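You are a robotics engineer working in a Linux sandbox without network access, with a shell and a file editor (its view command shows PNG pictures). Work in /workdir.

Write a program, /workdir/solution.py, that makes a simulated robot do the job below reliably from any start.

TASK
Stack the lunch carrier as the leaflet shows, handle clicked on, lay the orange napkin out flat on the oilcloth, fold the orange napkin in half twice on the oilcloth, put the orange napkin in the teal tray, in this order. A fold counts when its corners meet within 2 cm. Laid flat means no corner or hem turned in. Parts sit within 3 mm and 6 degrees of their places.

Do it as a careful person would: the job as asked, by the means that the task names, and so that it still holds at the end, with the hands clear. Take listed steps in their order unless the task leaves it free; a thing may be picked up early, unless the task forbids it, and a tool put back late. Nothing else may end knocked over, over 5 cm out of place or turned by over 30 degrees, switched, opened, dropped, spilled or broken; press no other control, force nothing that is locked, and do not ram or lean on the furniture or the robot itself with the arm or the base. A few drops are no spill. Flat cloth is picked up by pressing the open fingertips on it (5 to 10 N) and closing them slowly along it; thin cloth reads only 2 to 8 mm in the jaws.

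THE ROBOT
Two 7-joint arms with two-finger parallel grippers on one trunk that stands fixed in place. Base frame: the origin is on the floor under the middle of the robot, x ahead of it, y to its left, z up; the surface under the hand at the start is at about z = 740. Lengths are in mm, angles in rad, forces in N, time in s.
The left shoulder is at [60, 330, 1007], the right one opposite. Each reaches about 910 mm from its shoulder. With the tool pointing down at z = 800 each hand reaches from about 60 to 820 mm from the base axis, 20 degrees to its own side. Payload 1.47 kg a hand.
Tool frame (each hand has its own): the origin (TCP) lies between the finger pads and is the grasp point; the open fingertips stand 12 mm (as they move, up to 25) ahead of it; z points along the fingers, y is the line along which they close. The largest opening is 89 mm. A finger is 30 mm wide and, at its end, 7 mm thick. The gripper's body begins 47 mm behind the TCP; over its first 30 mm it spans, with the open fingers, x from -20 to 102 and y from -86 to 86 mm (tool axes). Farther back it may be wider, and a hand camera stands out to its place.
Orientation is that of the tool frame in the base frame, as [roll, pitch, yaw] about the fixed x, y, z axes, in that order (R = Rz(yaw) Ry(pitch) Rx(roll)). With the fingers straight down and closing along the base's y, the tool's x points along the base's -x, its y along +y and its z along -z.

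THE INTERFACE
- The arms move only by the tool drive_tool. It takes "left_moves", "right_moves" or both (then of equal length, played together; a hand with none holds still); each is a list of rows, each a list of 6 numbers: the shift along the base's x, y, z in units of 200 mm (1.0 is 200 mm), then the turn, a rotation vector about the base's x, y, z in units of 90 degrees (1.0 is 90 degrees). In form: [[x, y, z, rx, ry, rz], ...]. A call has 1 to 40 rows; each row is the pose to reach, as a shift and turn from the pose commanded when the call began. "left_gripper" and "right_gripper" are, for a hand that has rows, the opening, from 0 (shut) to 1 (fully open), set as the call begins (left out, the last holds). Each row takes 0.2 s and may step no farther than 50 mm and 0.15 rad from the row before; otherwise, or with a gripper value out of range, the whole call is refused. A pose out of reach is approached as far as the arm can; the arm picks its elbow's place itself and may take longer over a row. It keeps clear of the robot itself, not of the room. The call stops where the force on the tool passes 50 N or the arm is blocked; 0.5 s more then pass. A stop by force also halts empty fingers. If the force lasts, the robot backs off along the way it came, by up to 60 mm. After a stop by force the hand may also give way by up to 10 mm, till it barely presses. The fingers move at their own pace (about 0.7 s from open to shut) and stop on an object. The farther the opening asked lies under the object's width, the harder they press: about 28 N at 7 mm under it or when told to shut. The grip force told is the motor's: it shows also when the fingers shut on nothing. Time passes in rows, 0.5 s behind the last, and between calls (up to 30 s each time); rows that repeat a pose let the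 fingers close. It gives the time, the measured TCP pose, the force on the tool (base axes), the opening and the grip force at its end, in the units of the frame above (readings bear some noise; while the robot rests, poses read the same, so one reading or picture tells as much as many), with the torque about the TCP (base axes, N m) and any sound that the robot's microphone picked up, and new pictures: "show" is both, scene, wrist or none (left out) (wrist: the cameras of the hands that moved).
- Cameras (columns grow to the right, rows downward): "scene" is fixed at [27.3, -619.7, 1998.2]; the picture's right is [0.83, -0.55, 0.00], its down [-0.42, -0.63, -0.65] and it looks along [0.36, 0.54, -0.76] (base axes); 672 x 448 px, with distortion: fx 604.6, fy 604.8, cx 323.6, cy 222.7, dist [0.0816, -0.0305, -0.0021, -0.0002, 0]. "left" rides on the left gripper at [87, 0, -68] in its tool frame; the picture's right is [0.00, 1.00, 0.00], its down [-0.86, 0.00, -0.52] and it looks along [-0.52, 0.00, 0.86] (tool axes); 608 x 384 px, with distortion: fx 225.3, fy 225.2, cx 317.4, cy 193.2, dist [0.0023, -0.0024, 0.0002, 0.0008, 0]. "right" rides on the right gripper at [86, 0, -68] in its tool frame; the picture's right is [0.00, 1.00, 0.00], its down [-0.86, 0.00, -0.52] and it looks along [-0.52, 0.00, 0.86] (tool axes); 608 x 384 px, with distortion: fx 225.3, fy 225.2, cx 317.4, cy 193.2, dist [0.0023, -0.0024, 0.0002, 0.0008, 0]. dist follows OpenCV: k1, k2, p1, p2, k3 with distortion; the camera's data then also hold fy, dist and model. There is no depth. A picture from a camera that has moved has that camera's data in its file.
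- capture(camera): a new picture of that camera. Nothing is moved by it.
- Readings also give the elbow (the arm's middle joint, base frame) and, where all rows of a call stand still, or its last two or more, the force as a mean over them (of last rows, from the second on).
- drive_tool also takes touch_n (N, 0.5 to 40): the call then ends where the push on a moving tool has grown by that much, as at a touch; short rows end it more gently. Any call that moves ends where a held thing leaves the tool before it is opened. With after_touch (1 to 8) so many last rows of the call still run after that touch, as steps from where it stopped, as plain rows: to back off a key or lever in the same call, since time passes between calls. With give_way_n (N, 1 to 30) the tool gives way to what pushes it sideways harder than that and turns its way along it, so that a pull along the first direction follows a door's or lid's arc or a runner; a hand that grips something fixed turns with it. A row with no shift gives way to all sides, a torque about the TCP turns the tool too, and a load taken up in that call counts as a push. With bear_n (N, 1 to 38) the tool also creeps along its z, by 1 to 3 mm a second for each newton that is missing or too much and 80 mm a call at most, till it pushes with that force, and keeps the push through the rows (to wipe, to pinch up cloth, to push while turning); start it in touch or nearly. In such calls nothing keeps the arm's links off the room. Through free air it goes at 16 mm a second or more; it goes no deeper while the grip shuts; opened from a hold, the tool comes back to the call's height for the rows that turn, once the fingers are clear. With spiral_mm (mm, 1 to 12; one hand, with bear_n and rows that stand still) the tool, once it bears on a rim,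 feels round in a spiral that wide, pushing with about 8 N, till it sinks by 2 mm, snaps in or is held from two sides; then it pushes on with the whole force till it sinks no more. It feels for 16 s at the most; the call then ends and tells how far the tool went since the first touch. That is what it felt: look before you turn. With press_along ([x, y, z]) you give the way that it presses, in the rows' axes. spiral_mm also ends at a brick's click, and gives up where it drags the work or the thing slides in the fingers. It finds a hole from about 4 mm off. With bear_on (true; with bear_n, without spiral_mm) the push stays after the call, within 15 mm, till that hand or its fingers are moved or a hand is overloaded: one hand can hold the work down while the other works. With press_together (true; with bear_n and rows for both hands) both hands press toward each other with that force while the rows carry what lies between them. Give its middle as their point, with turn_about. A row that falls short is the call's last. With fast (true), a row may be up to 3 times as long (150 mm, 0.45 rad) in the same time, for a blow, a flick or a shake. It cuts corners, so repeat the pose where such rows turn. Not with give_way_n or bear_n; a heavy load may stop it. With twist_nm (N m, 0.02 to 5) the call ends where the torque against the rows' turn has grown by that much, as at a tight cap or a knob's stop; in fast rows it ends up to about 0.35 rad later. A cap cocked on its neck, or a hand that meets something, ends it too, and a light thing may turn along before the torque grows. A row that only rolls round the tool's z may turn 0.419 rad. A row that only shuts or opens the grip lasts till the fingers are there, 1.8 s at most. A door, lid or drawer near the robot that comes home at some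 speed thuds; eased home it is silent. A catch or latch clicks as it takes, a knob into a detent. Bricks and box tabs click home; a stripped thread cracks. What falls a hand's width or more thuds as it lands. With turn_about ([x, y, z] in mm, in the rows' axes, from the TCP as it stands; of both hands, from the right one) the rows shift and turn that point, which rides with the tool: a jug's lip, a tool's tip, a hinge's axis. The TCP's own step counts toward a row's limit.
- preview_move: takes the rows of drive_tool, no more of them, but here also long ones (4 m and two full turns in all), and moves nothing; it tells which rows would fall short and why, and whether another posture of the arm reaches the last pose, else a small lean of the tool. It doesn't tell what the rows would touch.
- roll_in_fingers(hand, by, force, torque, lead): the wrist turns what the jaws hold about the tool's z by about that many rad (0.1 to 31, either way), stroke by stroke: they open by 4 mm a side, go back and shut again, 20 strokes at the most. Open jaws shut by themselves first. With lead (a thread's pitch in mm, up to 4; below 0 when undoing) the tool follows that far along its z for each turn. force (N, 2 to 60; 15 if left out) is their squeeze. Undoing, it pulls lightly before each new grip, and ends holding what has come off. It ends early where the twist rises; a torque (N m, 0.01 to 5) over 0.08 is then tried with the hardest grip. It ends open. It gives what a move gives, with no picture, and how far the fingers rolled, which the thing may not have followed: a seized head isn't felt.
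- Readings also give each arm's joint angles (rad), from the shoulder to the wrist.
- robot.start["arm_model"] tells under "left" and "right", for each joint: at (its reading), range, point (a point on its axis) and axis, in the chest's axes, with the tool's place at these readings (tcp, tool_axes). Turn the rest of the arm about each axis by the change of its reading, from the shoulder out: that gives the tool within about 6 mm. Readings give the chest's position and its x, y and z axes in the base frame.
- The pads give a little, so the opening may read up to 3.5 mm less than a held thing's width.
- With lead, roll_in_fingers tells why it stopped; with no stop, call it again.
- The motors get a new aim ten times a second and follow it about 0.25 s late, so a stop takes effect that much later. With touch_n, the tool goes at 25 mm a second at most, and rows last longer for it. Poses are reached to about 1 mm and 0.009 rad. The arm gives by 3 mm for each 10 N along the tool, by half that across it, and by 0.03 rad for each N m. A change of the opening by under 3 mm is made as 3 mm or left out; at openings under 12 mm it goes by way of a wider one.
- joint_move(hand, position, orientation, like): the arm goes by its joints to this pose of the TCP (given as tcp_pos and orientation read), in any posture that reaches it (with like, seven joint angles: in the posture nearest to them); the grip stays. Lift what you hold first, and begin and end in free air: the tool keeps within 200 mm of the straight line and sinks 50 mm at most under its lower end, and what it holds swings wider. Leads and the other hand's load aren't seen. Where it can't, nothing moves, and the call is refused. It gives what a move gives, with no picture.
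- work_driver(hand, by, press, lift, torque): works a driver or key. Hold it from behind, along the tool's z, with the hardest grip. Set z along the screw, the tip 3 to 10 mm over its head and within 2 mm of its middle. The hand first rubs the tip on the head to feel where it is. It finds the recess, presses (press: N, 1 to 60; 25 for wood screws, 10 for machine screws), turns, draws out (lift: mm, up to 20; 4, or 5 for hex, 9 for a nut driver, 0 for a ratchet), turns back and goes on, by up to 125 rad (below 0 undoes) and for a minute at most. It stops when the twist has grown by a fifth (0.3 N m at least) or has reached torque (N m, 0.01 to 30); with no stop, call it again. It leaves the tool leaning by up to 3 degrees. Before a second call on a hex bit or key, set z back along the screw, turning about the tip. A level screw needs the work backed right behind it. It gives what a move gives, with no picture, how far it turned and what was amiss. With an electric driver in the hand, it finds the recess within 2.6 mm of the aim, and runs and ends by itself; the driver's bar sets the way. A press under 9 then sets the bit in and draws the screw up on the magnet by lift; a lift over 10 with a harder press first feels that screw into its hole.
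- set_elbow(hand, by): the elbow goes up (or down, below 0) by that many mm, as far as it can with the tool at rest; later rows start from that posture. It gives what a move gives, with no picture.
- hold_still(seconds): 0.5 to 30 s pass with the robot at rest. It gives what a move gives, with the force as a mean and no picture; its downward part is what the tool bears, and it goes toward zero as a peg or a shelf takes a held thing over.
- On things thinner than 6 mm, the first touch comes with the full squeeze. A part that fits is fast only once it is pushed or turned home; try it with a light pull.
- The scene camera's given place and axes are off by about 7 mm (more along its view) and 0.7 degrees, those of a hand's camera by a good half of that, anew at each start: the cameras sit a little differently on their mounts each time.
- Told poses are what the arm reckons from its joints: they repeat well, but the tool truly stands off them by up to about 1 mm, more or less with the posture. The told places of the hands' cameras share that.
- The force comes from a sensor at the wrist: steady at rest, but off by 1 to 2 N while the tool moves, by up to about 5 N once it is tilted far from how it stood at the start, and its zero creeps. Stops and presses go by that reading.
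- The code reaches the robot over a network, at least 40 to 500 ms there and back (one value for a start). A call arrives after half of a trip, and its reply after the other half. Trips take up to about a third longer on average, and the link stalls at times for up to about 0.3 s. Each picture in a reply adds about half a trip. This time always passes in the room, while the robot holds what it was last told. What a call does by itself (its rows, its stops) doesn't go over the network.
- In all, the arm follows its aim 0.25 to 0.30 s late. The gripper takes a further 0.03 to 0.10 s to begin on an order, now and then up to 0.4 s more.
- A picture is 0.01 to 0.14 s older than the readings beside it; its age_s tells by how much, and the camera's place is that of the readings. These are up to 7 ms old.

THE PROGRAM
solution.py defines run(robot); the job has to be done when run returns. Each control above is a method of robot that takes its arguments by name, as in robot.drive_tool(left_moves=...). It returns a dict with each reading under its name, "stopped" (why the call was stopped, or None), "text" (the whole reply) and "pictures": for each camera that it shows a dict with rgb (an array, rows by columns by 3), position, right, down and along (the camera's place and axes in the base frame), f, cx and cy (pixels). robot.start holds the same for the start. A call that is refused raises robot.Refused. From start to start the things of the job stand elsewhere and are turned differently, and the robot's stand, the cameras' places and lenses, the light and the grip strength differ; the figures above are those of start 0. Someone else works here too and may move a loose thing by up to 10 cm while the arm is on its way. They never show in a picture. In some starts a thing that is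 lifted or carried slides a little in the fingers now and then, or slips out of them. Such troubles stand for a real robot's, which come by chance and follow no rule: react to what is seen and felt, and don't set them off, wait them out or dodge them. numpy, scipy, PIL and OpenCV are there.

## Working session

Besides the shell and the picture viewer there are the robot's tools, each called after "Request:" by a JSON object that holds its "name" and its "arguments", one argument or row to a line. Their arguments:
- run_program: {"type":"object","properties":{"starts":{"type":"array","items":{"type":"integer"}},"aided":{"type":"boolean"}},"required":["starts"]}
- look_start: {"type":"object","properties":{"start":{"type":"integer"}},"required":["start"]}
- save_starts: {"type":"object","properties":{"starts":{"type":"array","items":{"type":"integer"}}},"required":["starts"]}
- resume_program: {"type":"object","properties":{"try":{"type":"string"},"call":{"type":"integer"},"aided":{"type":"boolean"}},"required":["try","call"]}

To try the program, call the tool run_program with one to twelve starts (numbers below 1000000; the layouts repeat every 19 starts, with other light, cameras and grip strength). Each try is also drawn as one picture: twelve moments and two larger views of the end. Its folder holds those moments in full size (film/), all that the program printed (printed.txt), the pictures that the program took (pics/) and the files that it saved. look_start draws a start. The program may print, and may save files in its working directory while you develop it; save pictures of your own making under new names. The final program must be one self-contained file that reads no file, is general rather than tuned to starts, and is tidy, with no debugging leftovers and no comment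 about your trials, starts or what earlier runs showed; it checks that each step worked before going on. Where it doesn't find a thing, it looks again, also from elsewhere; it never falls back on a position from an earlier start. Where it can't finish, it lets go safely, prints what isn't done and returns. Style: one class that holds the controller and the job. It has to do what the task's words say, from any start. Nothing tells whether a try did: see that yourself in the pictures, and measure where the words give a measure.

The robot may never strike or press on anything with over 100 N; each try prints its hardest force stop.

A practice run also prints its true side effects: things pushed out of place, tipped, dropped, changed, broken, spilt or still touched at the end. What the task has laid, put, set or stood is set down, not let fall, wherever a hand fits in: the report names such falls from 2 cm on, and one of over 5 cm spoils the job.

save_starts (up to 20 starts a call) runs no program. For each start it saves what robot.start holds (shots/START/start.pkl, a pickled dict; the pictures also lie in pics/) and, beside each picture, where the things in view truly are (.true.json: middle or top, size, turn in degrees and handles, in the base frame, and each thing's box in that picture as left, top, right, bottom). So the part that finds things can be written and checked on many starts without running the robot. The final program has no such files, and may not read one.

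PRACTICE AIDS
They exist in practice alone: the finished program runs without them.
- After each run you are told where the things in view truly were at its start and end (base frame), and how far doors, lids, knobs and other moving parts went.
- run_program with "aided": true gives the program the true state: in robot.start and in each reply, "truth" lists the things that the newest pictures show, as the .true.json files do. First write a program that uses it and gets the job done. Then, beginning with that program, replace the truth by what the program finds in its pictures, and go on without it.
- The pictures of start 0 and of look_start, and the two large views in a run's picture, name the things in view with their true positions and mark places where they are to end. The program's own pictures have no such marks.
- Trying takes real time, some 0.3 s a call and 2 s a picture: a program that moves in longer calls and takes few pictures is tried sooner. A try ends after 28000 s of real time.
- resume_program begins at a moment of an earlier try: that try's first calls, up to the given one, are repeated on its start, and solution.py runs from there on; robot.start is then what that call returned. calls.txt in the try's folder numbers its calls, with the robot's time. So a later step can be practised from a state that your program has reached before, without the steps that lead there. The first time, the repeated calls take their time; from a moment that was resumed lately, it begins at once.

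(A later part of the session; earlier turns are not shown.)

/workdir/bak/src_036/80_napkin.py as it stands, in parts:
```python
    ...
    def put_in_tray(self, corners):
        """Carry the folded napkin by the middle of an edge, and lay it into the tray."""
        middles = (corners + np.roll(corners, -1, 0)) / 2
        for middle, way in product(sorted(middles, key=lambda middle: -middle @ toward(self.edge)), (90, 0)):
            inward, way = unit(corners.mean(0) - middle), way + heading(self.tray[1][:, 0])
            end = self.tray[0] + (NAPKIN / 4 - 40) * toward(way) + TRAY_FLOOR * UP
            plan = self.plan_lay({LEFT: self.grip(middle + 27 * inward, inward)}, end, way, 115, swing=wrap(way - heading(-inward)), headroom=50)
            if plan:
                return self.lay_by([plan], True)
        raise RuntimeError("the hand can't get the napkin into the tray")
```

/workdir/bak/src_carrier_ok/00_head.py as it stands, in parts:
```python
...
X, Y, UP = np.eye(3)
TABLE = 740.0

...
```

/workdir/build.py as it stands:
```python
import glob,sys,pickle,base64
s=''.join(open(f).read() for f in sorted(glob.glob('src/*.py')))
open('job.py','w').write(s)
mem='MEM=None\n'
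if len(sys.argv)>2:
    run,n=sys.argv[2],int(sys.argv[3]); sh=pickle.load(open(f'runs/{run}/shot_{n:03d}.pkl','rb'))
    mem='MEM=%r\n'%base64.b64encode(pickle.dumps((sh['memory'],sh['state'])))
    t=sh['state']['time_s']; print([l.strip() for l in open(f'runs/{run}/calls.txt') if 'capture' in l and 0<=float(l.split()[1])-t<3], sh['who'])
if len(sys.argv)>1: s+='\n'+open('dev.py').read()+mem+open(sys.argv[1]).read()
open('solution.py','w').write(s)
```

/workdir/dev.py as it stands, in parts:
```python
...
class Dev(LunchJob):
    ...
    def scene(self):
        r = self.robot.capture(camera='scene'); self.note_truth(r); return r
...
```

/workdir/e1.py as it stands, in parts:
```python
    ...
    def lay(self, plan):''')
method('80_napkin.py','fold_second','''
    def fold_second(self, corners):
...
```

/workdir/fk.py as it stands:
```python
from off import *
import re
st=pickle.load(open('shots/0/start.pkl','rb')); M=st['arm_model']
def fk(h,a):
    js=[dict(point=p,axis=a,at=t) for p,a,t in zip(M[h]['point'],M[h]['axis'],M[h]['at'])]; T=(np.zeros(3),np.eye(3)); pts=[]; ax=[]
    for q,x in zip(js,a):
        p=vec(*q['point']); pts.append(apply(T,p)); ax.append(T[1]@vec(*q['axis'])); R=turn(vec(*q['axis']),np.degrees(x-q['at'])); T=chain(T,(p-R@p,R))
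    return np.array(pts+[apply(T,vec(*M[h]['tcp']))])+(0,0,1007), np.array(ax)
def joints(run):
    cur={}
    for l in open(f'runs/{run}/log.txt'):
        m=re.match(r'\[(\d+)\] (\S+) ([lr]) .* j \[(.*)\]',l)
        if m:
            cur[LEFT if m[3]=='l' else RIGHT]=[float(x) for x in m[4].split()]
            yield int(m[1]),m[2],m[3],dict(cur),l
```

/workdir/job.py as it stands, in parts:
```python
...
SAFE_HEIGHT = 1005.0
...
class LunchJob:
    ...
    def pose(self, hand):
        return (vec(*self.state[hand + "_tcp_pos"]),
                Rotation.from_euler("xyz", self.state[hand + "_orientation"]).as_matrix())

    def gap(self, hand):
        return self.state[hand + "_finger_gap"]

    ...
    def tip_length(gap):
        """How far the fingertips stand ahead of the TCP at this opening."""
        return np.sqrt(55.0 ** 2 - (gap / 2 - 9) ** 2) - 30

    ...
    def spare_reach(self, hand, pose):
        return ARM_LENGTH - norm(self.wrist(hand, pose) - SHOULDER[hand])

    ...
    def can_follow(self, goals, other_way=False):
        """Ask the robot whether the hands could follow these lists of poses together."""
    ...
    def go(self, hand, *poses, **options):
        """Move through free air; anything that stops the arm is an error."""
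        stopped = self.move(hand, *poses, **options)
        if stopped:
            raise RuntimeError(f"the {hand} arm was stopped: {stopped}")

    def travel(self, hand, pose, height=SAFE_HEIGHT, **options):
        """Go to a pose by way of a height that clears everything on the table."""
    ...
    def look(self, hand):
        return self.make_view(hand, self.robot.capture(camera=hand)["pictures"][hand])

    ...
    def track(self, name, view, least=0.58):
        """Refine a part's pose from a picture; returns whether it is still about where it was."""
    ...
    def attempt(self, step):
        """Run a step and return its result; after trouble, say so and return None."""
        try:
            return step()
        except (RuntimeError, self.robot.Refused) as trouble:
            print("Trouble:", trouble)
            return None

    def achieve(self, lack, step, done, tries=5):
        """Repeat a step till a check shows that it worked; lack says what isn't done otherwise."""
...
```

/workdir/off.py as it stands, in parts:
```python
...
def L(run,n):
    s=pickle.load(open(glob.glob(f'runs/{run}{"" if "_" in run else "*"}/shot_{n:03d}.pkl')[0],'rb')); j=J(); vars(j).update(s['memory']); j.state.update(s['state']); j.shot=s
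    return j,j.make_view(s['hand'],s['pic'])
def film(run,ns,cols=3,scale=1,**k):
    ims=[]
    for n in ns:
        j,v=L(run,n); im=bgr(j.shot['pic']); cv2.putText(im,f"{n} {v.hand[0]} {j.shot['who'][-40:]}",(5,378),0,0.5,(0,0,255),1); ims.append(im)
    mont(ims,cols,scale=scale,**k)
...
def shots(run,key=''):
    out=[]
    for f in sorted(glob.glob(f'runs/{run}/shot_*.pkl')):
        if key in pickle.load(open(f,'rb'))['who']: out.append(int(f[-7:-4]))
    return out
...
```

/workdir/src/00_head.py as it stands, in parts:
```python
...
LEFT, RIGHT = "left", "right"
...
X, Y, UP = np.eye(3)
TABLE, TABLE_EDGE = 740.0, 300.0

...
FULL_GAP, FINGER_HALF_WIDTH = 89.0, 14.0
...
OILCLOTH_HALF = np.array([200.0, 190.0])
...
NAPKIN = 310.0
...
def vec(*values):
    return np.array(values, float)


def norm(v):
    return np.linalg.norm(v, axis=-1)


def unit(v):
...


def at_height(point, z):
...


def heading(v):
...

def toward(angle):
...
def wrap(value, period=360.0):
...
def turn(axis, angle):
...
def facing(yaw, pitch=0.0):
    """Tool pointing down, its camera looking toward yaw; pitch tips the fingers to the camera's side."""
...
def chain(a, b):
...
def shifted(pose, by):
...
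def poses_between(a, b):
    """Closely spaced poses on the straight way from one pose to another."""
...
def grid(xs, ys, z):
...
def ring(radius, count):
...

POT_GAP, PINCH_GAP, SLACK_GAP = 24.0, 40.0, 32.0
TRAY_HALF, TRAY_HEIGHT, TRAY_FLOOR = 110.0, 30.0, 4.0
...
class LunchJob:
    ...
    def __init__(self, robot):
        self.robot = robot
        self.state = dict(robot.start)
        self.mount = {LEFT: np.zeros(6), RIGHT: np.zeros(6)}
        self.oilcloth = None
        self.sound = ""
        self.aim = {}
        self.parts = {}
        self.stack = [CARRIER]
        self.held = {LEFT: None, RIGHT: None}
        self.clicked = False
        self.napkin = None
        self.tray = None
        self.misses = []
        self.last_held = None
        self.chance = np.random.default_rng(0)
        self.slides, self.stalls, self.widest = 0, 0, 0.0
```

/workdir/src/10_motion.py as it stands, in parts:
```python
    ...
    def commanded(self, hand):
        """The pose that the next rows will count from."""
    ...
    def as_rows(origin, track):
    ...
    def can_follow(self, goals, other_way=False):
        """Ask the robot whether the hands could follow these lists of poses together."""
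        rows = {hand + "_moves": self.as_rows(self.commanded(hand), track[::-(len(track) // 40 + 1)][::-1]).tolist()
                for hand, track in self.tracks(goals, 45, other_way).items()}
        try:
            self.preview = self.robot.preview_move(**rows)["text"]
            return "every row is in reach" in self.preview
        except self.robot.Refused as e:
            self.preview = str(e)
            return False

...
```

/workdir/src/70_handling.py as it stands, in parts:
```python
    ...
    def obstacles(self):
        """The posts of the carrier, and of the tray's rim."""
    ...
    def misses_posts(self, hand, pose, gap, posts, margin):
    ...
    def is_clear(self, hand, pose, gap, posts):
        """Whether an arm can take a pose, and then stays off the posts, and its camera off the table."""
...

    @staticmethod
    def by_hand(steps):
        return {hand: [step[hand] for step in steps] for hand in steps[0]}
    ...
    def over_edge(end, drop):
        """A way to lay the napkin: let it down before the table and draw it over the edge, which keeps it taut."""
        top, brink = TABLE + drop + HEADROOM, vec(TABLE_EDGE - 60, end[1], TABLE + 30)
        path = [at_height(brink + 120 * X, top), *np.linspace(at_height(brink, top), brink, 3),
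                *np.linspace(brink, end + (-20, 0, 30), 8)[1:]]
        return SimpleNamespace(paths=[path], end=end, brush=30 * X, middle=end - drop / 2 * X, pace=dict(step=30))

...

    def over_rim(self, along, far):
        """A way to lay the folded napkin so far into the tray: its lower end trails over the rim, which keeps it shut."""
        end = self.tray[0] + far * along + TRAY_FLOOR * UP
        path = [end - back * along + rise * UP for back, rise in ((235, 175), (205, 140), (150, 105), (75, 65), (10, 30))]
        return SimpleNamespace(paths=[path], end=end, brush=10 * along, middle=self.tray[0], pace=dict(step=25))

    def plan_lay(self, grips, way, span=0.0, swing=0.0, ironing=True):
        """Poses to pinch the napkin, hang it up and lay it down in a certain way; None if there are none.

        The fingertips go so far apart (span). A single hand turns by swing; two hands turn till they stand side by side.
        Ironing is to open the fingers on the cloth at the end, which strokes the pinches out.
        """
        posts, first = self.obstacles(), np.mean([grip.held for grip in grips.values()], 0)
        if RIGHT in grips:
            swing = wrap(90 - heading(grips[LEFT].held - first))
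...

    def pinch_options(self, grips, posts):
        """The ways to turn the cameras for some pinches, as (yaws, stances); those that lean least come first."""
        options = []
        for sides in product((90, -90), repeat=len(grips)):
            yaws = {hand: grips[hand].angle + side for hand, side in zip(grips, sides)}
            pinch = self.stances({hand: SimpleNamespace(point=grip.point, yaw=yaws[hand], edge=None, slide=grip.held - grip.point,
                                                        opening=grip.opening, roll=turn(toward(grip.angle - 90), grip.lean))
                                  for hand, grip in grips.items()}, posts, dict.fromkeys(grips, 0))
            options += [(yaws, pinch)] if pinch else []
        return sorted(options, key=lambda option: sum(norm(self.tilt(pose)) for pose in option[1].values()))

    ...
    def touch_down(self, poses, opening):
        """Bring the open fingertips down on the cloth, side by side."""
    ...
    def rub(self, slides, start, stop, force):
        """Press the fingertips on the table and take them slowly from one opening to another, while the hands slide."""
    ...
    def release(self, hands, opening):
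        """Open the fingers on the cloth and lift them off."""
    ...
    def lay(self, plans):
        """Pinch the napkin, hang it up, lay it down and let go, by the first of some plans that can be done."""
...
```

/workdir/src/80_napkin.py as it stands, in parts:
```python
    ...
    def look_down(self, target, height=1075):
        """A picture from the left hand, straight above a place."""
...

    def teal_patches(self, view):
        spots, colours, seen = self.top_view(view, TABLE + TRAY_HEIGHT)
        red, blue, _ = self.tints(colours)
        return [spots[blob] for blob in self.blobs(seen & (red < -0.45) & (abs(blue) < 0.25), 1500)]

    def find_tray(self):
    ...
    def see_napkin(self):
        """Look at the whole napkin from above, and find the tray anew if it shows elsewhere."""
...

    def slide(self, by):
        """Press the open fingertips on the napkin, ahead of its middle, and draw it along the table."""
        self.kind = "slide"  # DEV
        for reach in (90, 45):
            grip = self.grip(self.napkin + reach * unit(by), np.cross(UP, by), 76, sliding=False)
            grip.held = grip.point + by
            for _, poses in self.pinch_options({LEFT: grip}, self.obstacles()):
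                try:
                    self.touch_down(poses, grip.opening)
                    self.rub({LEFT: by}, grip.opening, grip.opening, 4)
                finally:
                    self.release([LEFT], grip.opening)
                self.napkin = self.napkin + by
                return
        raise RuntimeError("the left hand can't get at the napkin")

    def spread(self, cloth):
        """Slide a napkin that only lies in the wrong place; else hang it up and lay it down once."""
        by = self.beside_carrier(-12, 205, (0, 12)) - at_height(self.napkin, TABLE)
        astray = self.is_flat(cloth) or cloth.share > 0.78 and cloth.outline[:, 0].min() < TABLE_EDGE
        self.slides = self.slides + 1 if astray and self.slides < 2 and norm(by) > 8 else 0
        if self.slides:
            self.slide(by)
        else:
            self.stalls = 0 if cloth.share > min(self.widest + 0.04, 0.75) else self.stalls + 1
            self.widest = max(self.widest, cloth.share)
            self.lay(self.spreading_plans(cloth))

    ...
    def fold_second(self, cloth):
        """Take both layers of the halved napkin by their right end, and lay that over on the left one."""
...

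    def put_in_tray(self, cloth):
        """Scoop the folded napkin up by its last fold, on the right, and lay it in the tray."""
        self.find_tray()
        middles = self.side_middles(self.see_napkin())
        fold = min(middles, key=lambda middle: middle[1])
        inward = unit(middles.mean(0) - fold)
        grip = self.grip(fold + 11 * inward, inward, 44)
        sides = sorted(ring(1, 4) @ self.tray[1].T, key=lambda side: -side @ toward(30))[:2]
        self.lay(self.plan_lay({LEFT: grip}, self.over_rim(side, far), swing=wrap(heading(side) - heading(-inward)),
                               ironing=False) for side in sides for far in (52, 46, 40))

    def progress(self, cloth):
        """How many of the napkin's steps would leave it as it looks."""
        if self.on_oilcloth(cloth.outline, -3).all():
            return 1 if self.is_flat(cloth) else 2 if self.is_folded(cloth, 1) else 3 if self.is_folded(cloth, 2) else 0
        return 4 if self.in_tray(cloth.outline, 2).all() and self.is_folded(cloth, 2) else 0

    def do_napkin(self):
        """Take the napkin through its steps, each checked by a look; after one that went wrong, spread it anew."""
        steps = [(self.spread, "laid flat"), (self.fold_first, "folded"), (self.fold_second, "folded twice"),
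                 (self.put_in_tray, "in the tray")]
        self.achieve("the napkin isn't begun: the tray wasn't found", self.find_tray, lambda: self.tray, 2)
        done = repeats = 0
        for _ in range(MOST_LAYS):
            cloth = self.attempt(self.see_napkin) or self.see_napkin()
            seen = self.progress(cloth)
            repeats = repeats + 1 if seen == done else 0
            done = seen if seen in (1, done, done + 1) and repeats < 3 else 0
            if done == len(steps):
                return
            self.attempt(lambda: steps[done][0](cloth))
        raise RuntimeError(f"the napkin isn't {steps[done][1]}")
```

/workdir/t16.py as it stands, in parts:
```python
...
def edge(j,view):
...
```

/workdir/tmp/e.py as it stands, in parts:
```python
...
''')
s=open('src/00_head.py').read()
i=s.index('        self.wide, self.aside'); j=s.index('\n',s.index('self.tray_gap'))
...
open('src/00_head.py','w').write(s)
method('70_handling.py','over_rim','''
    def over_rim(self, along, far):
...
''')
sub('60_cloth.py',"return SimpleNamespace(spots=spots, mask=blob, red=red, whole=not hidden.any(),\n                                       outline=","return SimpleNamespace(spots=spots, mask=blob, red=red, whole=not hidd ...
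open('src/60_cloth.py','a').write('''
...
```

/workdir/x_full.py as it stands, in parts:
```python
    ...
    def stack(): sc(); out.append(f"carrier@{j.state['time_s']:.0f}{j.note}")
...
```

```bash
cd /workdir; cp -r src bak/src_063; python - <<'E'
import re
def sub(p,a,b,n=1):
    s=open(p).read(); assert a in s,(p,a); open(p,'w').write(s.replace(a,b) if n==0 else s.replace(a,b,n))
sub('src/00_head.py','TABLE, TABLE_EDGE = 740.0, 300.0','TABLE = 740.0')
sub('src/00_head.py','        self.oilcloth = None\n','        self.oilcloth = None\n        self.edge = None\n')
sub('src/00_head.py','POT_GAP, PINCH_GAP, SLACK_GAP = 24.0, 40.0, 32.0','POT_GAP, PINCH_GAP, SLACK_GAP, SLIDE_GAP, CLAMP_GAP = 24.0, 40.0, 32.0, 76.0, 64.0\nOVERHANG = 30.0')
for f in ('60_cloth','70_handling','80_napkin'): sub(f'src/{f}.py','TABLE_EDGE','self.edge',0)
sub('src/70_handling.py','    @staticmethod\n    def over_edge(end, drop):','    def over_edge(self, end, drop):')
s=open('src/70_handling.py').read()
s=s[:s.index('    def over_rim(')]+s[s.index('    def plan_lay('):]
s=s.replace('''    def pinch_options(''','''    def plan_clamp(self, fold, slant, lean):
        """Poses for the left hand to bring its lower finger up under a fold that juts out over the table's edge."""
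        rotation = turn(UP, slant) @ turn(Y, -lean) @ facing(90)
        lower_tip = rotation @ (0, np.sign(rotation[2, 1]) * -CLAMP_GAP / 2, self.tip_length(CLAMP_GAP))
        brink = vec(self.edge - 3 - FINGER_HALF_WIDTH * abs(rotation[0, 0]), fold[1], TABLE)
        return [(brink + (60, 0, 260), facing(90 + slant))] + [
            (brink + (x, 0, z) - lower_tip, rotation) for x, z in ((-10, 100), (-45, 20), (-45, -30), (0, -30), (0, 3))]

    def plan_tray_lay(self, along, lean):
        """Poses that draw the folded napkin's lower end over one rim, against a direction, and lay it in the tray.

        The second list takes the open fingers out from under the fold.
        """
        rotation = turn(UP, heading(along)) @ turn(Y, -lean) @ facing(90)
        end = self.tray[0] + TRAY_FLOOR * UP - (NAPKIN / 4 - OVERHANG - 5) * along - self.tip_length(0) * rotation[:, 2]
        return [[(end + far * along + rise * UP, rotation) for far, rise in path]
                for path in (((180, 200), (175, 145), (0, 17)), ((0, 17), (-24, 50), (-40, 120)))]

    def pinch_options(''')
open('src/70_handling.py','w').write(s)

s=open('src/80_napkin.py').read()
s=s.replace('''    def teal_patches(''','''    def find_edge(self):
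        """Find how far ahead the table begins: at the first sharp change of colour before the oilcloth."""
        border = self.oilcloth[0] - OILCLOTH_HALF[0] * X
        xs = border[0] - np.arange(10, 160)
        colours, seen = self.colours(self.look_down(border + 20 * Y), grid(xs, border[1] + np.arange(-150, 190, 4), TABLE))
        tints = np.stack(self.tints(colours), -1) * (1, 1, 0.5)
        steps = np.median(norm(ndimage.gaussian_filter1d(tints, 2, axis=0, order=1)) * ndimage.binary_erosion(
            seen, np.ones((13, 1)), border_value=1), 1)
        peaks = (steps == ndimage.maximum_filter(steps, 7)) & (steps > max(0.25 * steps.max(), 0.016))
        if not peaks.any():
            raise RuntimeError("the table's edge wasn't found")
        self.edge = xs[peaks][0]

    def teal_patches(''')
a=s.index('    def slide(self, by):'); b=s.index('    def spread(self')
s=s[:a]+'''    def slide(self, points, closing, by, swing=0.0):
        """Press the open fingertips on the napkin, at the first of some points that will do, and draw it along."""
        self.kind = "slide"  # DEV
        posts = self.obstacles()
        for grip in (self.grip(point, closing, SLIDE_GAP, sliding=False) for point in points):
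            grip.held = grip.point + by
            for _, start in self.pinch_options({LEFT: grip}, posts):
                own = shifted(start[LEFT], -grip.point)
                way = [chain((grip.point + share * by, turn(UP, share * swing)), own) for share in np.linspace(0, 1, 7)]
                if not all(self.is_clear(LEFT, pose, SLIDE_GAP + 6, posts) for pose in way):
                    continue
                try:
                    self.touch_down(start, SLIDE_GAP)
                    self.rub({LEFT: 0 * X}, SLIDE_GAP, SLIDE_GAP, 4)
                    level = self.pose(LEFT)[0][2]
                    self.go(LEFT, *[(at_height(position, level), rotation) for position, rotation in way[1:]],
                            step=12, rest=1, bear_n=4, press_along=[0, 0, -1])
                finally:
                    self.release([LEFT], SLIDE_GAP)
                self.napkin = self.napkin + by
                return
        raise RuntimeError("the left hand can't get at the napkin")

'''+s[b:]
s=s.replace("            self.slide(by)\n","            self.slide([self.napkin + ahead * unit(by) for ahead in (90, 45)], np.cross(UP, by), by)\n")
a=s.index('    def put_in_tray(self'); b=s.index('    def progress(self')
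s=s[:a]+'''    def bring_to_edge(self, cloth):
        """Slide the folded napkin till its last fold juts out over the table's edge; returns the middle of that fold."""
        outward, length = -Y, None
        for _ in range(4):
            corners = sorted(self.corners(cloth), key=lambda corner: corner @ outward)
            back, across = (corners[0] + corners[1]) / 2, unit(corners[1] - corners[0])
            outward = unit(outward - (outward @ across) * across)
            length = length or ((corners[2] + corners[3]) / 2 - back) @ outward
            middle, swing = back + length / 2 * outward, wrap(180 - heading(outward))
            by = vec(self.edge - OVERHANG + length / 2, CLAMP_Y, TABLE) - middle
            if abs(by[0]) < 6 and abs(by[1]) < 20 and abs(swing) < 8:
                return back + length * outward
            self.slide([middle], across, by, swing)
            outward, cloth = -X, self.see_napkin()
        raise RuntimeError("the napkin couldn't be slid to the table's edge")

    def tray_plan(self, fold):
        """Poses to take the jutting fold, to carry the napkin into the tray, and to draw back."""
        posts = self.obstacles()
        sides = sorted(ring(1, 4) @ self.tray[1].T, key=lambda side: -side @ toward(15))[:2]
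        for along, lay_lean, lean, slant in product(sides, (30, 20), (55, 45), (15, 30, 0)):
            clamp, (lay, retreat) = self.plan_clamp(fold, slant, lean), self.plan_tray_lay(along, lay_lean)
            rotation = turn(UP, slant) @ turn(Y, -20) @ facing(90)
            lift = [shifted(clamp[-1], (25, 0, 70)), (at_height(fold + 75 * X, lay[0][0][2]), rotation),
                    (vec(self.edge + 120, max(self.tray[0][1] - 120, 400), lay[0][0][2] + 30), rotation)]
            if (all(self.misses_posts(LEFT, pose, gap, posts, 2) for poses, gap in ((clamp, CLAMP_GAP), (lift + lay, 0),
                                                                                     (retreat, PINCH_GAP + 4))
                    for a, b in zip(poses, poses[1:]) for pose in poses_between(a, b))
                    and self.can_follow({LEFT: clamp + lift + lay})):
                return clamp, lift + lay, retreat
        raise RuntimeError("the left hand can't take the napkin to the tray")

    def put_in_tray(self, cloth):
        """Take the folded napkin by its faces at the table's edge, and lay it in the tray."""
        fold = self.bring_to_edge(cloth)
        self.find_tray()
        clamp, carry, retreat = self.tray_plan(fold)
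        self.go(LEFT, *clamp[:3], gap=CLAMP_GAP)
        self.go(LEFT, *clamp[3:], step=10, rest=1)
        self.set_gap(LEFT, 0, 4)
        self.go(LEFT, *carry[:-2], step=30, rest=4)
        self.go(LEFT, *carry[-2:], step=15, rest=1)
        self.set_gap(LEFT, PINCH_GAP + 4, 3)
        self.go(LEFT, *retreat[1:], step=15)
        self.napkin = self.tray[0]

'''+s[b:]
s=s.replace('''        self.achieve("the napkin isn't begun: the tray wasn't found", self.find_tray, lambda: self.tray, 2)
''','''        self.achieve("the table's edge wasn't found", self.find_edge, lambda: self.edge, 2)
        self.achieve("the tray wasn't found", self.find_tray, lambda: self.tray, 2)
''')
open('src/80_napkin.py','w').write(s)
sub('src/00_head.py','OVERHANG = 30.0','# How far the folded napkin is slid over the table\'s edge, and where: in the free room before the robot\'s trunk.\nOVERHANG, CLAMP_Y = 30.0, 145.0')
sub('off.py',"j.state.update(s['state']); j.shot=s","j.state.update(s['state']); j.shot=s; j.edge=j.edge or (j.oilcloth[0][0]-240 if j.oilcloth else 300)")
E
cat > x_c9.py <<'E'
def run(robot):
    j=Dev(robot)
    def cs(O):
        j.scene(); t=j.T['orange napkin']; return str((np.array(t['own_corners'])-O)[[0,3,2,1]].round().astype(int).tolist()).replace(', ',','),t['top_z'],t['lies_open'],j.gap(LEFT)
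    j.find_edge(); print('edge',j.edge)
    j.attempt(lambda:j.fold_second(j.see_napkin())); print(cs(j.oilcloth[0]))
    sl=j.slide
    def slide(*a): sl(*a); print('slid',a[2],round(a[3]),*cs(vec(j.edge,0,TABLE)))
    j.slide=slide; sg=j.set_gap
    def set_gap(h,g,*a):
        O=j.tray[0] if g else vec(j.edge,0,TABLE); print('before',g,*cs(O)); j.look(LEFT); sg(h,g,*a); print('after',g,*cs(O)); j.look(LEFT)
    j.set_gap=set_gap
    j.attempt(lambda:j.put_in_tray(j.see_napkin())); print(*cs(j.tray[0]),j.T['lunch tray']['top'])
    print(j.progress(j.see_napkin()))
E
python build.py x_c9.py 048_start41 45; cat > t17.py <<'E'
from off import *
j,v=L('059_start41',1); j.edge=300; j.can_follow=lambda *a:True
c,carry,r=j.tray_plan(vec(270,145,740))
for p in c+carry+r: print(p[0].round(),p[1][:,2],p[1][:,0],round(j.spare_reach(LEFT,p)))
E
python t17.py
```

```text
['289 493.3 s capture'] see_napkin/look_down/look_at
[ 353.  145. 1000.] [ 0.  0. -1.] [ 0.26 -0.97  0.  ] 286
[285. 146. 878.] [ 0.79  0.21 -0.57] [ 0.26 -0.97 -0.  ] 484
[250. 146. 798.] [ 0.79  0.21 -0.57] [ 0.26 -0.97 -0.  ] 477
[250. 146. 748.] [ 0.79  0.21 -0.57] [ 0.26 -0.97 -0.  ] 459
[295. 146. 748.] [ 0.79  0.21 -0.57] [ 0.26 -0.97 -0.  ] 455
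[295. 146. 781.] [ 0.79  0.21 -0.57] [ 0.26 -0.97 -0.  ] 469
[320. 146. 851.] [ 0.79  0.21 -0.57] [ 0.26 -0.97 -0.  ] 478
[345. 145. 965.] [ 0.33  0.09 -0.94] [ 0.26 -0.97 -0.  ] 370
[420. 521. 995.] [ 0.33  0.09 -0.94] [ 0.26 -0.97 -0.  ] 328
[817. 641. 965.] [ 0.5   0.   -0.87] [-0. -1. -0.] -5
[812. 641. 910.] [ 0.5   0.   -0.87] [-0. -1. -0.] 9
[637. 641. 782.] [ 0.5   0.   -0.87] [-0. -1. -0.] 165
[637. 641. 782.] [ 0.5   0.   -0.87] [-0. -1. -0.] 165
[613. 641. 815.] [ 0.5   0.   -0.87] [-0. -1. -0.] 187
[597. 641. 885.] [ 0.5   0.   -0.87] [-0. -1. -0.] 196
```

```bash
cd /workdir; python - <<'E'
s=open('src/70_handling.py').read()
a=s.index("        rotation = turn(UP, heading(along)) @ turn(Y, -lean) @ facing(90)\n        end ="); b=s.index("    def pinch_options(")
s=s[:a]+'''        def pose(far, rise, steeper=0):
            rotation = turn(UP, heading(along)) @ turn(Y, -lean - steeper) @ facing(90)
            tips = self.tray[0] + (far + OVERHANG + 5 - NAPKIN / 4) * along + (TRAY_FLOOR + rise) * UP
            return tips - self.tip_length(0) * rotation[:, 2], rotation

        return [pose(165, 200, 18), pose(165, 148, 18), pose(0, 17)], [pose(0, 17), pose(-24, 50), pose(-40, 120)]

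'''+s[b:]
open('src/70_handling.py','w').write(s)
s=open('src/80_napkin.py').read()
s=s.replace("        self.go(LEFT, *clamp[:3], gap=CLAMP_GAP)\n","        self.travel(LEFT, clamp[0], gap=CLAMP_GAP)\n        self.go(LEFT, *clamp[1:3])\n")
open('src/80_napkin.py','w').write(s)
E
python build.py x_c9.py 048_start41 45; python t17.py | tail -6
```

```text
['289 493.3 s capture'] see_napkin/look_down/look_at
[796. 641. 960.] [ 0.74  0.   -0.67] [-0. -1. -0.] 67
[796. 641. 908.] [ 0.74  0.   -0.67] [-0. -1. -0.] 71
[637. 641. 782.] [ 0.5   0.   -0.87] [-0. -1. -0.] 165
[637. 641. 782.] [ 0.5   0.   -0.87] [-0. -1. -0.] 165
[613. 641. 815.] [ 0.5   0.   -0.87] [-0. -1. -0.] 187
[597. 641. 885.] [ 0.5   0.   -0.87] [-0. -1. -0.] 196
```

Request:
{"name": "resume_program", "arguments": {
  "try": "048_start41",
  "call": 289,
  "aided": true
}}

```text
start 41: the program ran to its end; ended at 602 s after 62 calls; force stops 0; side effects: none; picture: runs/064_start41/film.png
truly, at the start (base frame, mm): lunch carrier middle [553.0, 26.0, 835.0], turned -94.0 degrees; red lunch pot middle [391.0, 54.0, 767.0], turned -91.0 degrees; yellow lunch pot middle [702.0, 20.0, 767.0], turned -90.0 degrees; carrier lid middle [470.0, -132.0, 754.0], turned -90.0 degrees; lunch spoon middle [637.0, -163.0, 746.0], turned 90.0 degrees; carrier handle middle [678.0, -116.0, 755.0], turned 4.0 degrees; orange napkin middle [420.0, 675.0, 764.0], its own corners [[457.0, 668.0, 740.0], [424.0, 562.0, 741.0], [458.0, 679.0, 787.0], [386.0, 810.0, 743.0]], 20% lying open; oilcloth top [540.0, 320.0, 740.0], turned -90.0 degrees; lunch tray top [690.0, 640.0, 744.0], turned -90.0 degrees; red stave middle [568.0, -267.0, 814.0], turned -90.0 degrees; blue stave middle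 [614.0, -267.0, 814.0], turned -90.0 degrees; teal tray middle [690.0, 640.0, 755.0], turned -90.0 degrees; white stave middle [660.0, -267.0, 814.0], turned -90.0 degrees; blue stave middle [568.0, -345.0, 814.0], turned -90.0 degrees
truly, at the end (base frame, mm): lunch carrier middle [552.0, 26.0, 835.0], turned -95.0 degrees; red lunch pot middle [569.0, 26.0, 815.0], turned -95.0 degrees; yellow lunch pot middle [570.0, 26.0, 863.0], turned -95.0 degrees; carrier lid middle [571.0, 26.0, 898.0], turned 15.0 degrees; lunch spoon middle [489.0, 31.0, 819.0], turned -95.0 degrees; carrier handle middle [569.0, 25.0, 932.0], turned 85.0 degrees; orange napkin middle [351.0, 148.0, 740.0], its own corners [[422.0, 220.0, 748.0], [423.0, 221.0, 741.0], [424.0, 224.0, 742.0], [427.0, 221.0, 742.0]], 24% lying open; oilcloth top [540.0, 320.0, 740.0], turned -90.0 degrees; lunch tray top [690.0, 640.0, 744.0], turned -90.0 degrees; white stave middle [568.0, -423.0, 814.0], turned -90.0 degrees; blue stave middle [568.0, -345.0, 814.0], turned -90.0 degrees; tension hoop middle [444.0, -333.0, 748.0], turned -60.0 degrees; drum base middle [544.0, -595.0, 840.0], turned -90.0 degrees; blue stave middle [660.0, -423.0, 814.0], turned -90.0 degrees; red stave middle [568.0, -267.0, 814.0], turned -90.0 degrees; red stave middle [660.0, -345.0, 814.0], turned -90.0 degrees
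edge 299.9854762842991
('[[-73,162,8],[-74,167,2],[-78,164,2],[-74,163,1]]', 756.0, 0.26, 48.4)
slid [-191.4 -258.6    0. ] -88 [[122,220,8],[127,221,2],[124,224,2],[123,221,1]] 755.0 0.24 80.4
before 0 [[122,220,8],[127,221,2],[124,224,2],[123,221,1]] 755.0 0.24 64.1
after 0 [[122,220,8],[127,221,2],[124,224,2],[123,221,1]] 755.0 0.24 0.0
before 44.0 [[-268,-421,8],[-263,-420,2],[-266,-417,2],[-267,-420,1]] 755.0 0.24 0.0
after 44.0 [[-268,-421,8],[-263,-420,2],[-266,-417,2],[-267,-420,1]] 755.0 0.24 43.7
[[-268,-421,8],[-263,-420,2],[-266,-417,2],[-267,-420,1]] 755.0 0.24 43.7 [690.0, 640.0, 744.0]
0
```

```bash
cd /workdir; ./lg 064_start41 540 592 | cut -c1-130; python - <<E
from off import *
print(shots('064_start41','set_gap'))
film('064_start41',[3,5,6],cols=3)
E
```

```text
[544] slide/slide l 31 [348.5 143.9 759.3] F [0.9 1.1 4.3] gap 76.4 {'bear_n': 4, 'press_along': [0, 0, -1]}
[545] release/follow_steps l 2 [347.8 143. 758. ] F [0.6 1.2 2.3] gap 80.9
[548] release/follow_steps l 10 [347.4 144. 1002.9] F [0.3 0.4 -0.4] gap 80.4
[553] look_at/travel l 22 [275.6 143.8 1077. ] F [0.3 0.2 0.3] gap 0.0
[556] look_at/travel l 8 [255.5 143.5 1097.8] F [0.4 -0.1 0.2] gap 0.0
[556] LOOK 003 left see_napkin/look_down/look_at
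[557] rearrange left [-0.3 -1.3 0.6 2.4 0.5 1.6 0.1] [0.3 -1. 0.4 2.4 0.2 1.4 0.5]
[562] look_at/travel l 16 [602.3 640.1 1072.4] F [0.3 0. 0.2] gap 0.0
[562] LOOK 004 left find_tray/look_down/look_at
[563] rearrange left [-0.1 0.4 -0.6 1.4 0.4 1.2 -0.8] [-0.6 0.3 0. 1.4 0.2 1.2 -0.6]
[568] put_in_tray/travel l 16 [353.6 142.2 997.8] F [0.4 0.1 0. ] gap 64.1
[571] <lambda>/put_in_tray l 10 [250. 142.6 795. ] F [-0.3 -0.2 0.6] gap 64.1
[572] <lambda>/put_in_tray l 15 [250.2 142.3 776.8] F [0. -0.1 0.5] gap 64.1
[572] text: left hand out of reach, approached as far as the arm can: row 2 (row 2: the arm would meet the robot's body; short by 
[572] LOOK 005 left <lambda>/put_in_tray/set_gap
[575] set_gap/set_gap l 4 [250.1 142.4 776.9] F [-0.3 0. 0.4] gap 0.0
[575] LOOK 006 left <lambda>/put_in_tray/set_gap
[584] <lambda>/put_in_tray l 40 [794.9 640.3 960.1] F [-0.3 -0.2 0.7] gap 0.0
[588] <lambda>/put_in_tray l 19 [635.4 640.3 782.5] F [-0.1 0.2 0.4] gap 0.0
[588] LOOK 007 left <lambda>/put_in_tray/set_gap
[590] set_gap/set_gap l 3 [635.7 640.3 782.7] F [-0.3 0. 0.2] gap 43.7
[590] LOOK 008 left <lambda>/put_in_tray/set_gap
[5, 6, 7, 8]
```

View /workdir/tmp/a.png

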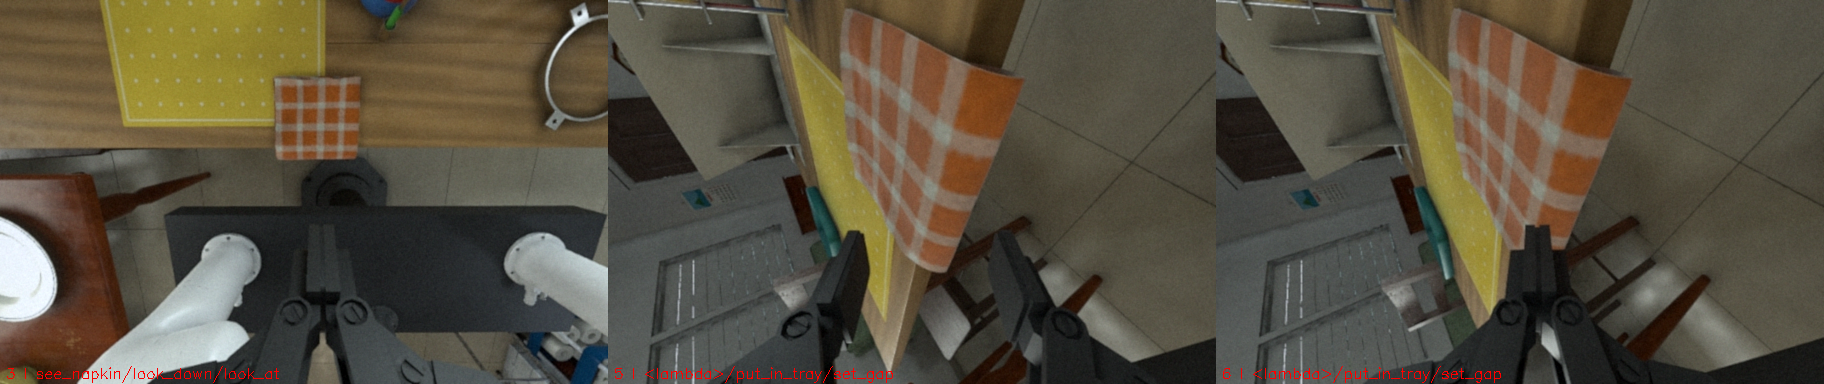

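```bash
cd /workdir; python - <<'E'
def sub(p,a,b):
    s=open(p).read(); assert a in s,(p,a); open(p,'w').write(s.replace(a,b,1))
sub('src/70_handling.py',"((-10, 100), (-45, 20), (-45, -30), (0, -30), (0, 3))","((-10, 100), (-38, 25), (-34, -8), (0, -28), (0, 3))")
sub('src/80_napkin.py',"(30, 20), (55, 45), (15, 30, 0)","(30, 20), (55, 50, 45, 40), (15, 30, 0)")
sub('src/80_napkin.py',"and self.can_follow({LEFT: clamp + lift + lay})):","and self.can_follow({LEFT: clamp}) and self.can_follow({LEFT: clamp + lift + lay})):\n                print(along, lay_lean, lean, slant)  # DEV")
sub('src/10_motion.py','''        rows = {hand + "_moves": self.as_rows(self.commanded(hand), track[::-(len(track) // 40 + 1)][::-1]).tolist()''','''        rows = {hand + "_moves": self.as_rows(self.commanded(hand), track[::-(len(track) // 40 + 1)][::-1]).tolist()''')
sub('src/80_napkin.py',"""        fold = self.bring_to_edge(cloth)
        self.find_tray()
""","""        fold = self.bring_to_edge(cloth)
        self.find_tray()
        self.travel(LEFT, (vec(self.edge + 60, fold[1], SAFE_HEIGHT), facing(105)), gap=CLAMP_GAP)
""")
sub('src/80_napkin.py',"        self.travel(LEFT, clamp[0], gap=CLAMP_GAP)\n        self.go(LEFT, *clamp[1:3])\n        self.go(LEFT, *clamp[3:], step=10, rest=1)","        self.go(LEFT, *clamp[:2])\n        self.go(LEFT, *clamp[2:], step=10, rest=1)")
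sub('src/70_handling.py',"""        return [(brink + (60, 0, 260), facing(90 + slant))] + [
            (brink""","""        return [(brink""")
E
python build.py x_c9.py 048_start41 45
```

```text
['289 493.3 s capture'] see_napkin/look_down/look_at
```

Request:
{"name": "resume_program", "arguments": {
  "try": "048_start41",
  "call": 289,
  "aided": true
}}

```text
start 41: the program ran to its end; ended at 605 s after 63 calls; force stops 0; side effects: none; picture: runs/065_start41/film.png
truly, at the start (base frame, mm): lunch carrier middle [553.0, 26.0, 835.0], turned -94.0 degrees; red lunch pot middle [391.0, 54.0, 767.0], turned -91.0 degrees; yellow lunch pot middle [702.0, 20.0, 767.0], turned -90.0 degrees; carrier lid middle [470.0, -132.0, 754.0], turned -90.0 degrees; lunch spoon middle [637.0, -163.0, 746.0], turned 90.0 degrees; carrier handle middle [678.0, -116.0, 755.0], turned 4.0 degrees; orange napkin middle [420.0, 675.0, 764.0], its own corners [[457.0, 668.0, 740.0], [424.0, 562.0, 741.0], [458.0, 679.0, 787.0], [386.0, 810.0, 743.0]], 20% lying open; oilcloth top [540.0, 320.0, 740.0], turned -90.0 degrees; lunch tray top [690.0, 640.0, 744.0], turned -90.0 degrees; red stave middle [568.0, -267.0, 814.0], turned -90.0 degrees; blue stave middle [614.0, -267.0, 814.0], turned -90.0 degrees; teal tray middle [690.0, 640.0, 755.0], turned -90.0 degrees; white stave middle [660.0, -267.0, 814.0], turned -90.0 degrees; blue stave middle [568.0, -345.0, 814.0], turned -90.0 degrees
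truly, at the end (base frame, mm): lunch carrier middle [552.0, 26.0, 835.0], turned -95.0 degrees; red lunch pot middle [569.0, 26.0, 815.0], turned -95.0 degrees; yellow lunch pot middle [570.0, 26.0, 863.0], turned -95.0 degrees; carrier lid middle [571.0, 26.0, 898.0], turned 15.0 degrees; lunch spoon middle [489.0, 31.0, 819.0], turned -95.0 degrees; carrier handle middle [569.0, 25.0, 932.0], turned 85.0 degrees; orange napkin middle [687.0, 633.0, 749.0], its own corners [[770.0, 693.0, 751.0], [769.0, 691.0, 745.0], [777.0, 691.0, 747.0], [777.0, 689.0, 747.0]], 24% lying open; oilcloth top [540.0, 320.0, 740.0], turned -90.0 degrees; lunch tray top [690.0, 640.0, 744.0], turned -90.0 degrees; white stave middle [568.0, -423.0, 814.0], turned -90.0 degrees; blue stave middle [568.0, -345.0, 814.0], turned -90.0 degrees; tension hoop middle [444.0, -333.0, 748.0], turned -60.0 degrees; drum base middle [544.0, -595.0, 840.0], turned -90.0 degrees; blue stave middle [660.0, -423.0, 814.0], turned -90.0 degrees; red stave middle [568.0, -267.0, 814.0], turned -90.0 degrees; red stave middle [660.0, -345.0, 814.0], turned -90.0 degrees
edge 300.9854762842991
('[[-74,161,10],[-74,166,2],[-78,164,2],[-75,163,1]]', 758.0, 0.26, 48.4)
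slid [-189.  -257.7    0. ] -87 [[121,221,10],[126,221,2],[125,225,2],[123,221,1]] 758.0 0.26 79.5
[1. 0. 0.] 30 55 15
before 0 [[120,220,10],[126,221,2],[124,224,2],[123,221,1]] 763.0 0.25 64.1
after 0 [[121,221,9],[127,221,2],[125,225,2],[124,221,1]] 780.0 0.22 4.5
before 44.0 [[79,52,11],[87,48,7],[86,50,7],[78,49,5]] 783.0 0.22 4.5
after 44.0 [[80,52,11],[87,48,8],[87,50,7],[79,50,5]] 771.0 0.24 44.5
[[80,52,11],[87,48,7],[87,50,7],[79,50,5]] 768.0 0.24 44.5 [690.0, 640.0, 744.0]
4
```

```bash
cd /workdir; ./lg 065_start41 560 605 | cut -c1-130; python - <<E
from off import *
film('065_start41',[5,6,7,8,9],cols=3)
E
```

```text
[562] look_at/travel l 16 [601.3 640.1 1073.3] F [-0.1 -0.2 0.1] gap 0.0
[562] LOOK 004 left find_tray/look_down/look_at
[564] rearrange left [-0.2 0.3 -0.5 1.4 0.4 1.2 -0.7] [-0.6 0.3 -0. 1.4 0.2 1.2 -0.6]
[568] put_in_tray/travel l 15 [360.6 141.3 1003.2] F [0.5 0.3 0.2] gap 64.1
[572] <lambda>/put_in_tray l 10 [257. 141.8 800.8] F [-0.1 -0.1 0.6] gap 64.1
[575] <lambda>/put_in_tray l 13 [295.6 142.5 779.1] F [-0.1 -0.4 0.2] gap 64.1
[575] LOOK 005 left <lambda>/put_in_tray/set_gap
[577] set_gap/set_gap l 4 [295.5 142.3 779. ] F [-0.3 -0.4 0.4] gap 4.5
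[577] LOOK 006 left <lambda>/put_in_tray/set_gap
[586] <lambda>/put_in_tray l 39 [794.1 639.7 958.4] F [-0.6 -0.3 0.2] gap 3.9
[591] <lambda>/put_in_tray l 19 [634.8 640.4 780.9] F [0. 0.3 1.1] gap 4.5
[591] LOOK 007 left <lambda>/put_in_tray/set_gap
[593] set_gap/set_gap l 3 [634.5 640.5 780.5] F [-0.3 0.1 0.3] gap 44.5
[593] LOOK 008 left <lambda>/put_in_tray/set_gap
[596] <lambda>/put_in_tray l 8 [594.3 639.9 883.4] F [-0.2 0.1 0.6] gap 44.5
[601] look_at/travel l 19 [597.3 640.1 1098.3] F [0.1 0.4 0.1] gap 0.0
[601] LOOK 009 left see_napkin/look_down/look_at
[605] rearrange left [1.7 -0.6 -1.9 1.3 -0.4 1.3 -0.3] [-0.8 0.3 0.3 1.4 0.1 1.2 -0.6]
```

View /workdir/tmp/a.png

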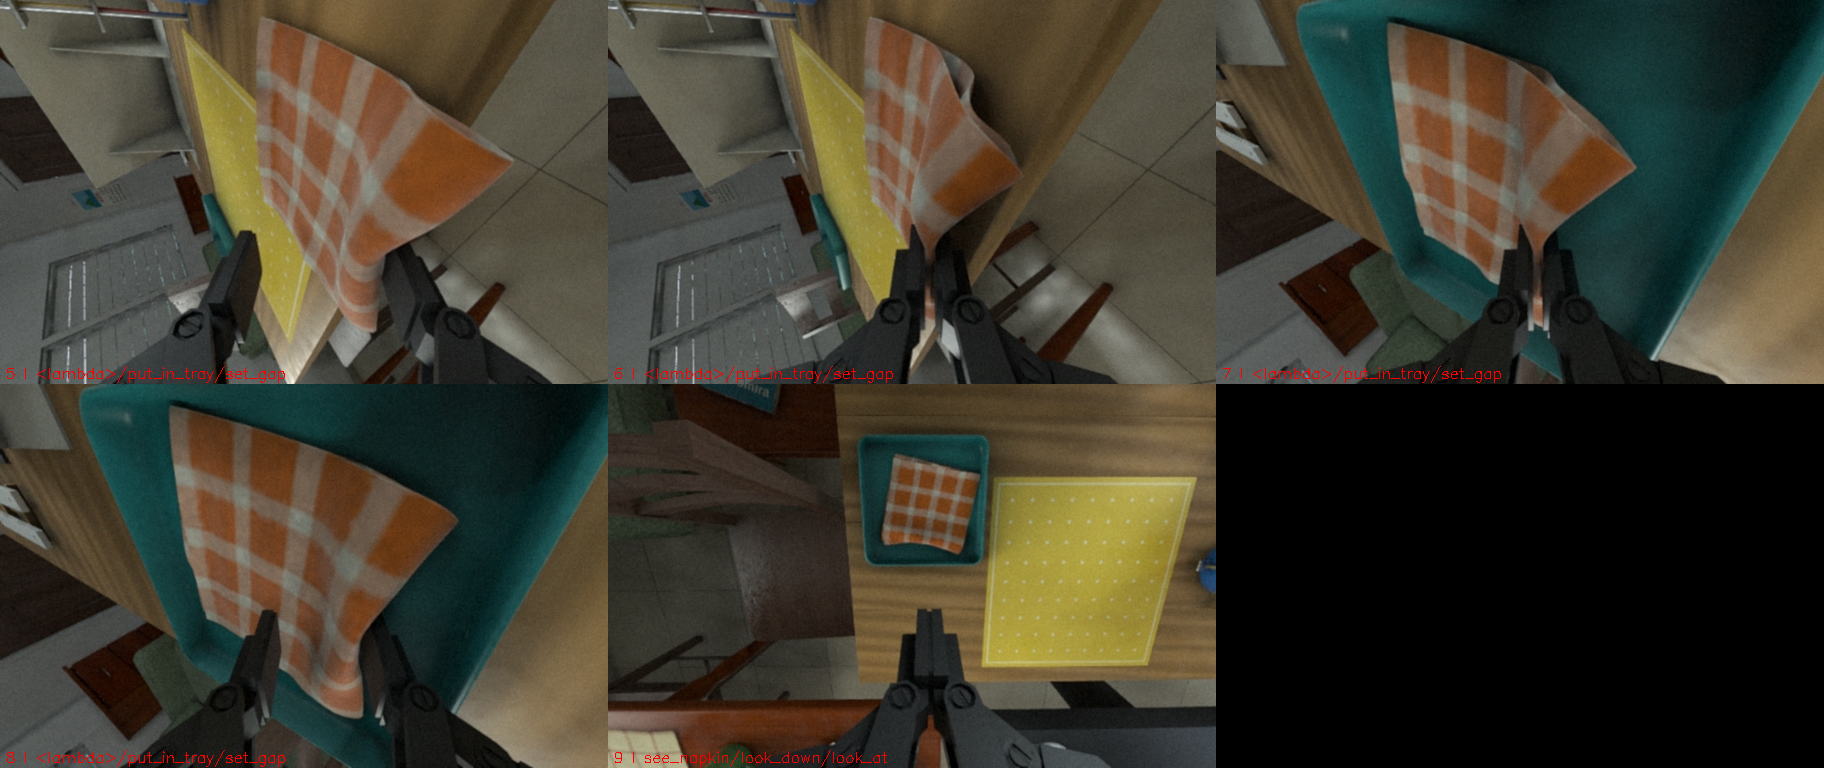

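```bash
cd /workdir; python - <<E
from fk import *
for t,who,h,cur,l in joints('065_start41'):
    if t>540:
        p,_=fk(LEFT,cur[LEFT]); print(t,who[-12:],cur[LEFT],'elbow',p[3].round(),'wrist',p[4].round(),'tcp',p[-1].round())
E
```

```text
545 slide/slide [0.4, 0.1, 0.2, 2.7, -0.0, 0.4, -2.5] elbow [ 130.  289. 1293.] wrist [282. 178. 997.] tcp [331. 139. 746.]
546 follow_steps [0.4, 0.1, 0.2, 2.7, -0.0, 0.4, -2.5] elbow [ 130.  289. 1293.] wrist [282. 178. 997.] tcp [331. 139. 746.]
548 follow_steps [0.4, -0.5, 0.1, 2.4, 0.1, 1.2, -2.6] elbow [ -29.  362. 1289.] wrist [ 280.  200. 1251.] tcp [ 352.  152. 1008.]
554 ok_at/travel [-0.1, -1.0, 0.5, 2.4, 0.4, 1.5, -0.4] elbow [-158.  283. 1204.] wrist [ 160.  176. 1309.] tcp [ 274.  153. 1079.]
556 ok_at/travel [-0.3, -1.2, 0.6, 2.4, 0.5, 1.6, 0.1] elbow [-177.  226. 1154.] wrist [ 132.  151. 1303.] tcp [ 262.  156. 1080.]
562 ok_at/travel [-0.2, 0.3, -0.5, 1.4, 0.4, 1.2, -0.7] elbow [ 183.  381. 1273.] wrist [ 458.  595. 1318.] tcp [ 599.  646. 1108.]
568 _tray/travel [-0.0, -0.5, 0.5, 2.3, 0.2, 1.3, -0.9] elbow [ -40.  305. 1286.] wrist [ 278.  158. 1266.] tcp [ 351.  138. 1019.]
572 /put_in_tray [0.9, -0.1, 0.5, 2.9, -1.2, 1.0, 1.2] elbow [  51.  301. 1303.] wrist [  96.  122. 1004.] tcp [260. 144. 806.]
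575 /put_in_tray [0.8, 0.1, 0.5, 2.9, -1.5, 1.0, 1.3] elbow [  94.  259. 1294.] wrist [114. 130. 968.] tcp [270. 154. 763.]
577 _gap/set_gap [0.8, 0.1, 0.5, 2.9, -1.5, 1.0, 1.3] elbow [  94.  259. 1294.] wrist [114. 130. 968.] tcp [270. 154. 763.]
586 /put_in_tray [2.0, -1.2, -2.0, 1.3, -1.0, 0.5, -1.6] elbow [ 220.  566. 1093.] wrist [ 560.  632. 1033.] tcp [789. 626. 914.]
591 /put_in_tray [1.7, -1.1, -2.1, 1.8, -1.2, 0.5, -1.5] elbow [ 140.  595. 1116.] wrist [451. 634. 957.] tcp [635. 616. 777.]
593 _gap/set_gap [1.7, -1.1, -2.1, 1.8, -1.2, 0.5, -1.5] elbow [ 140.  595. 1116.] wrist [451. 634. 957.] tcp [635. 616. 777.]
596 /put_in_tray [1.4, -0.9, -1.9, 1.9, -1.0, 0.6, -1.6] elbow [  68.  575. 1176.] wrist [ 387.  671. 1064.] tcp [573. 692. 887.]
601 ok_at/travel [1.7, -0.6, -1.9, 1.3, -0.4, 1.3, -0.3] elbow [ 132.  502. 1239.] wrist [ 445.  639. 1320.] tcp [ 598.  647. 1112.]
```

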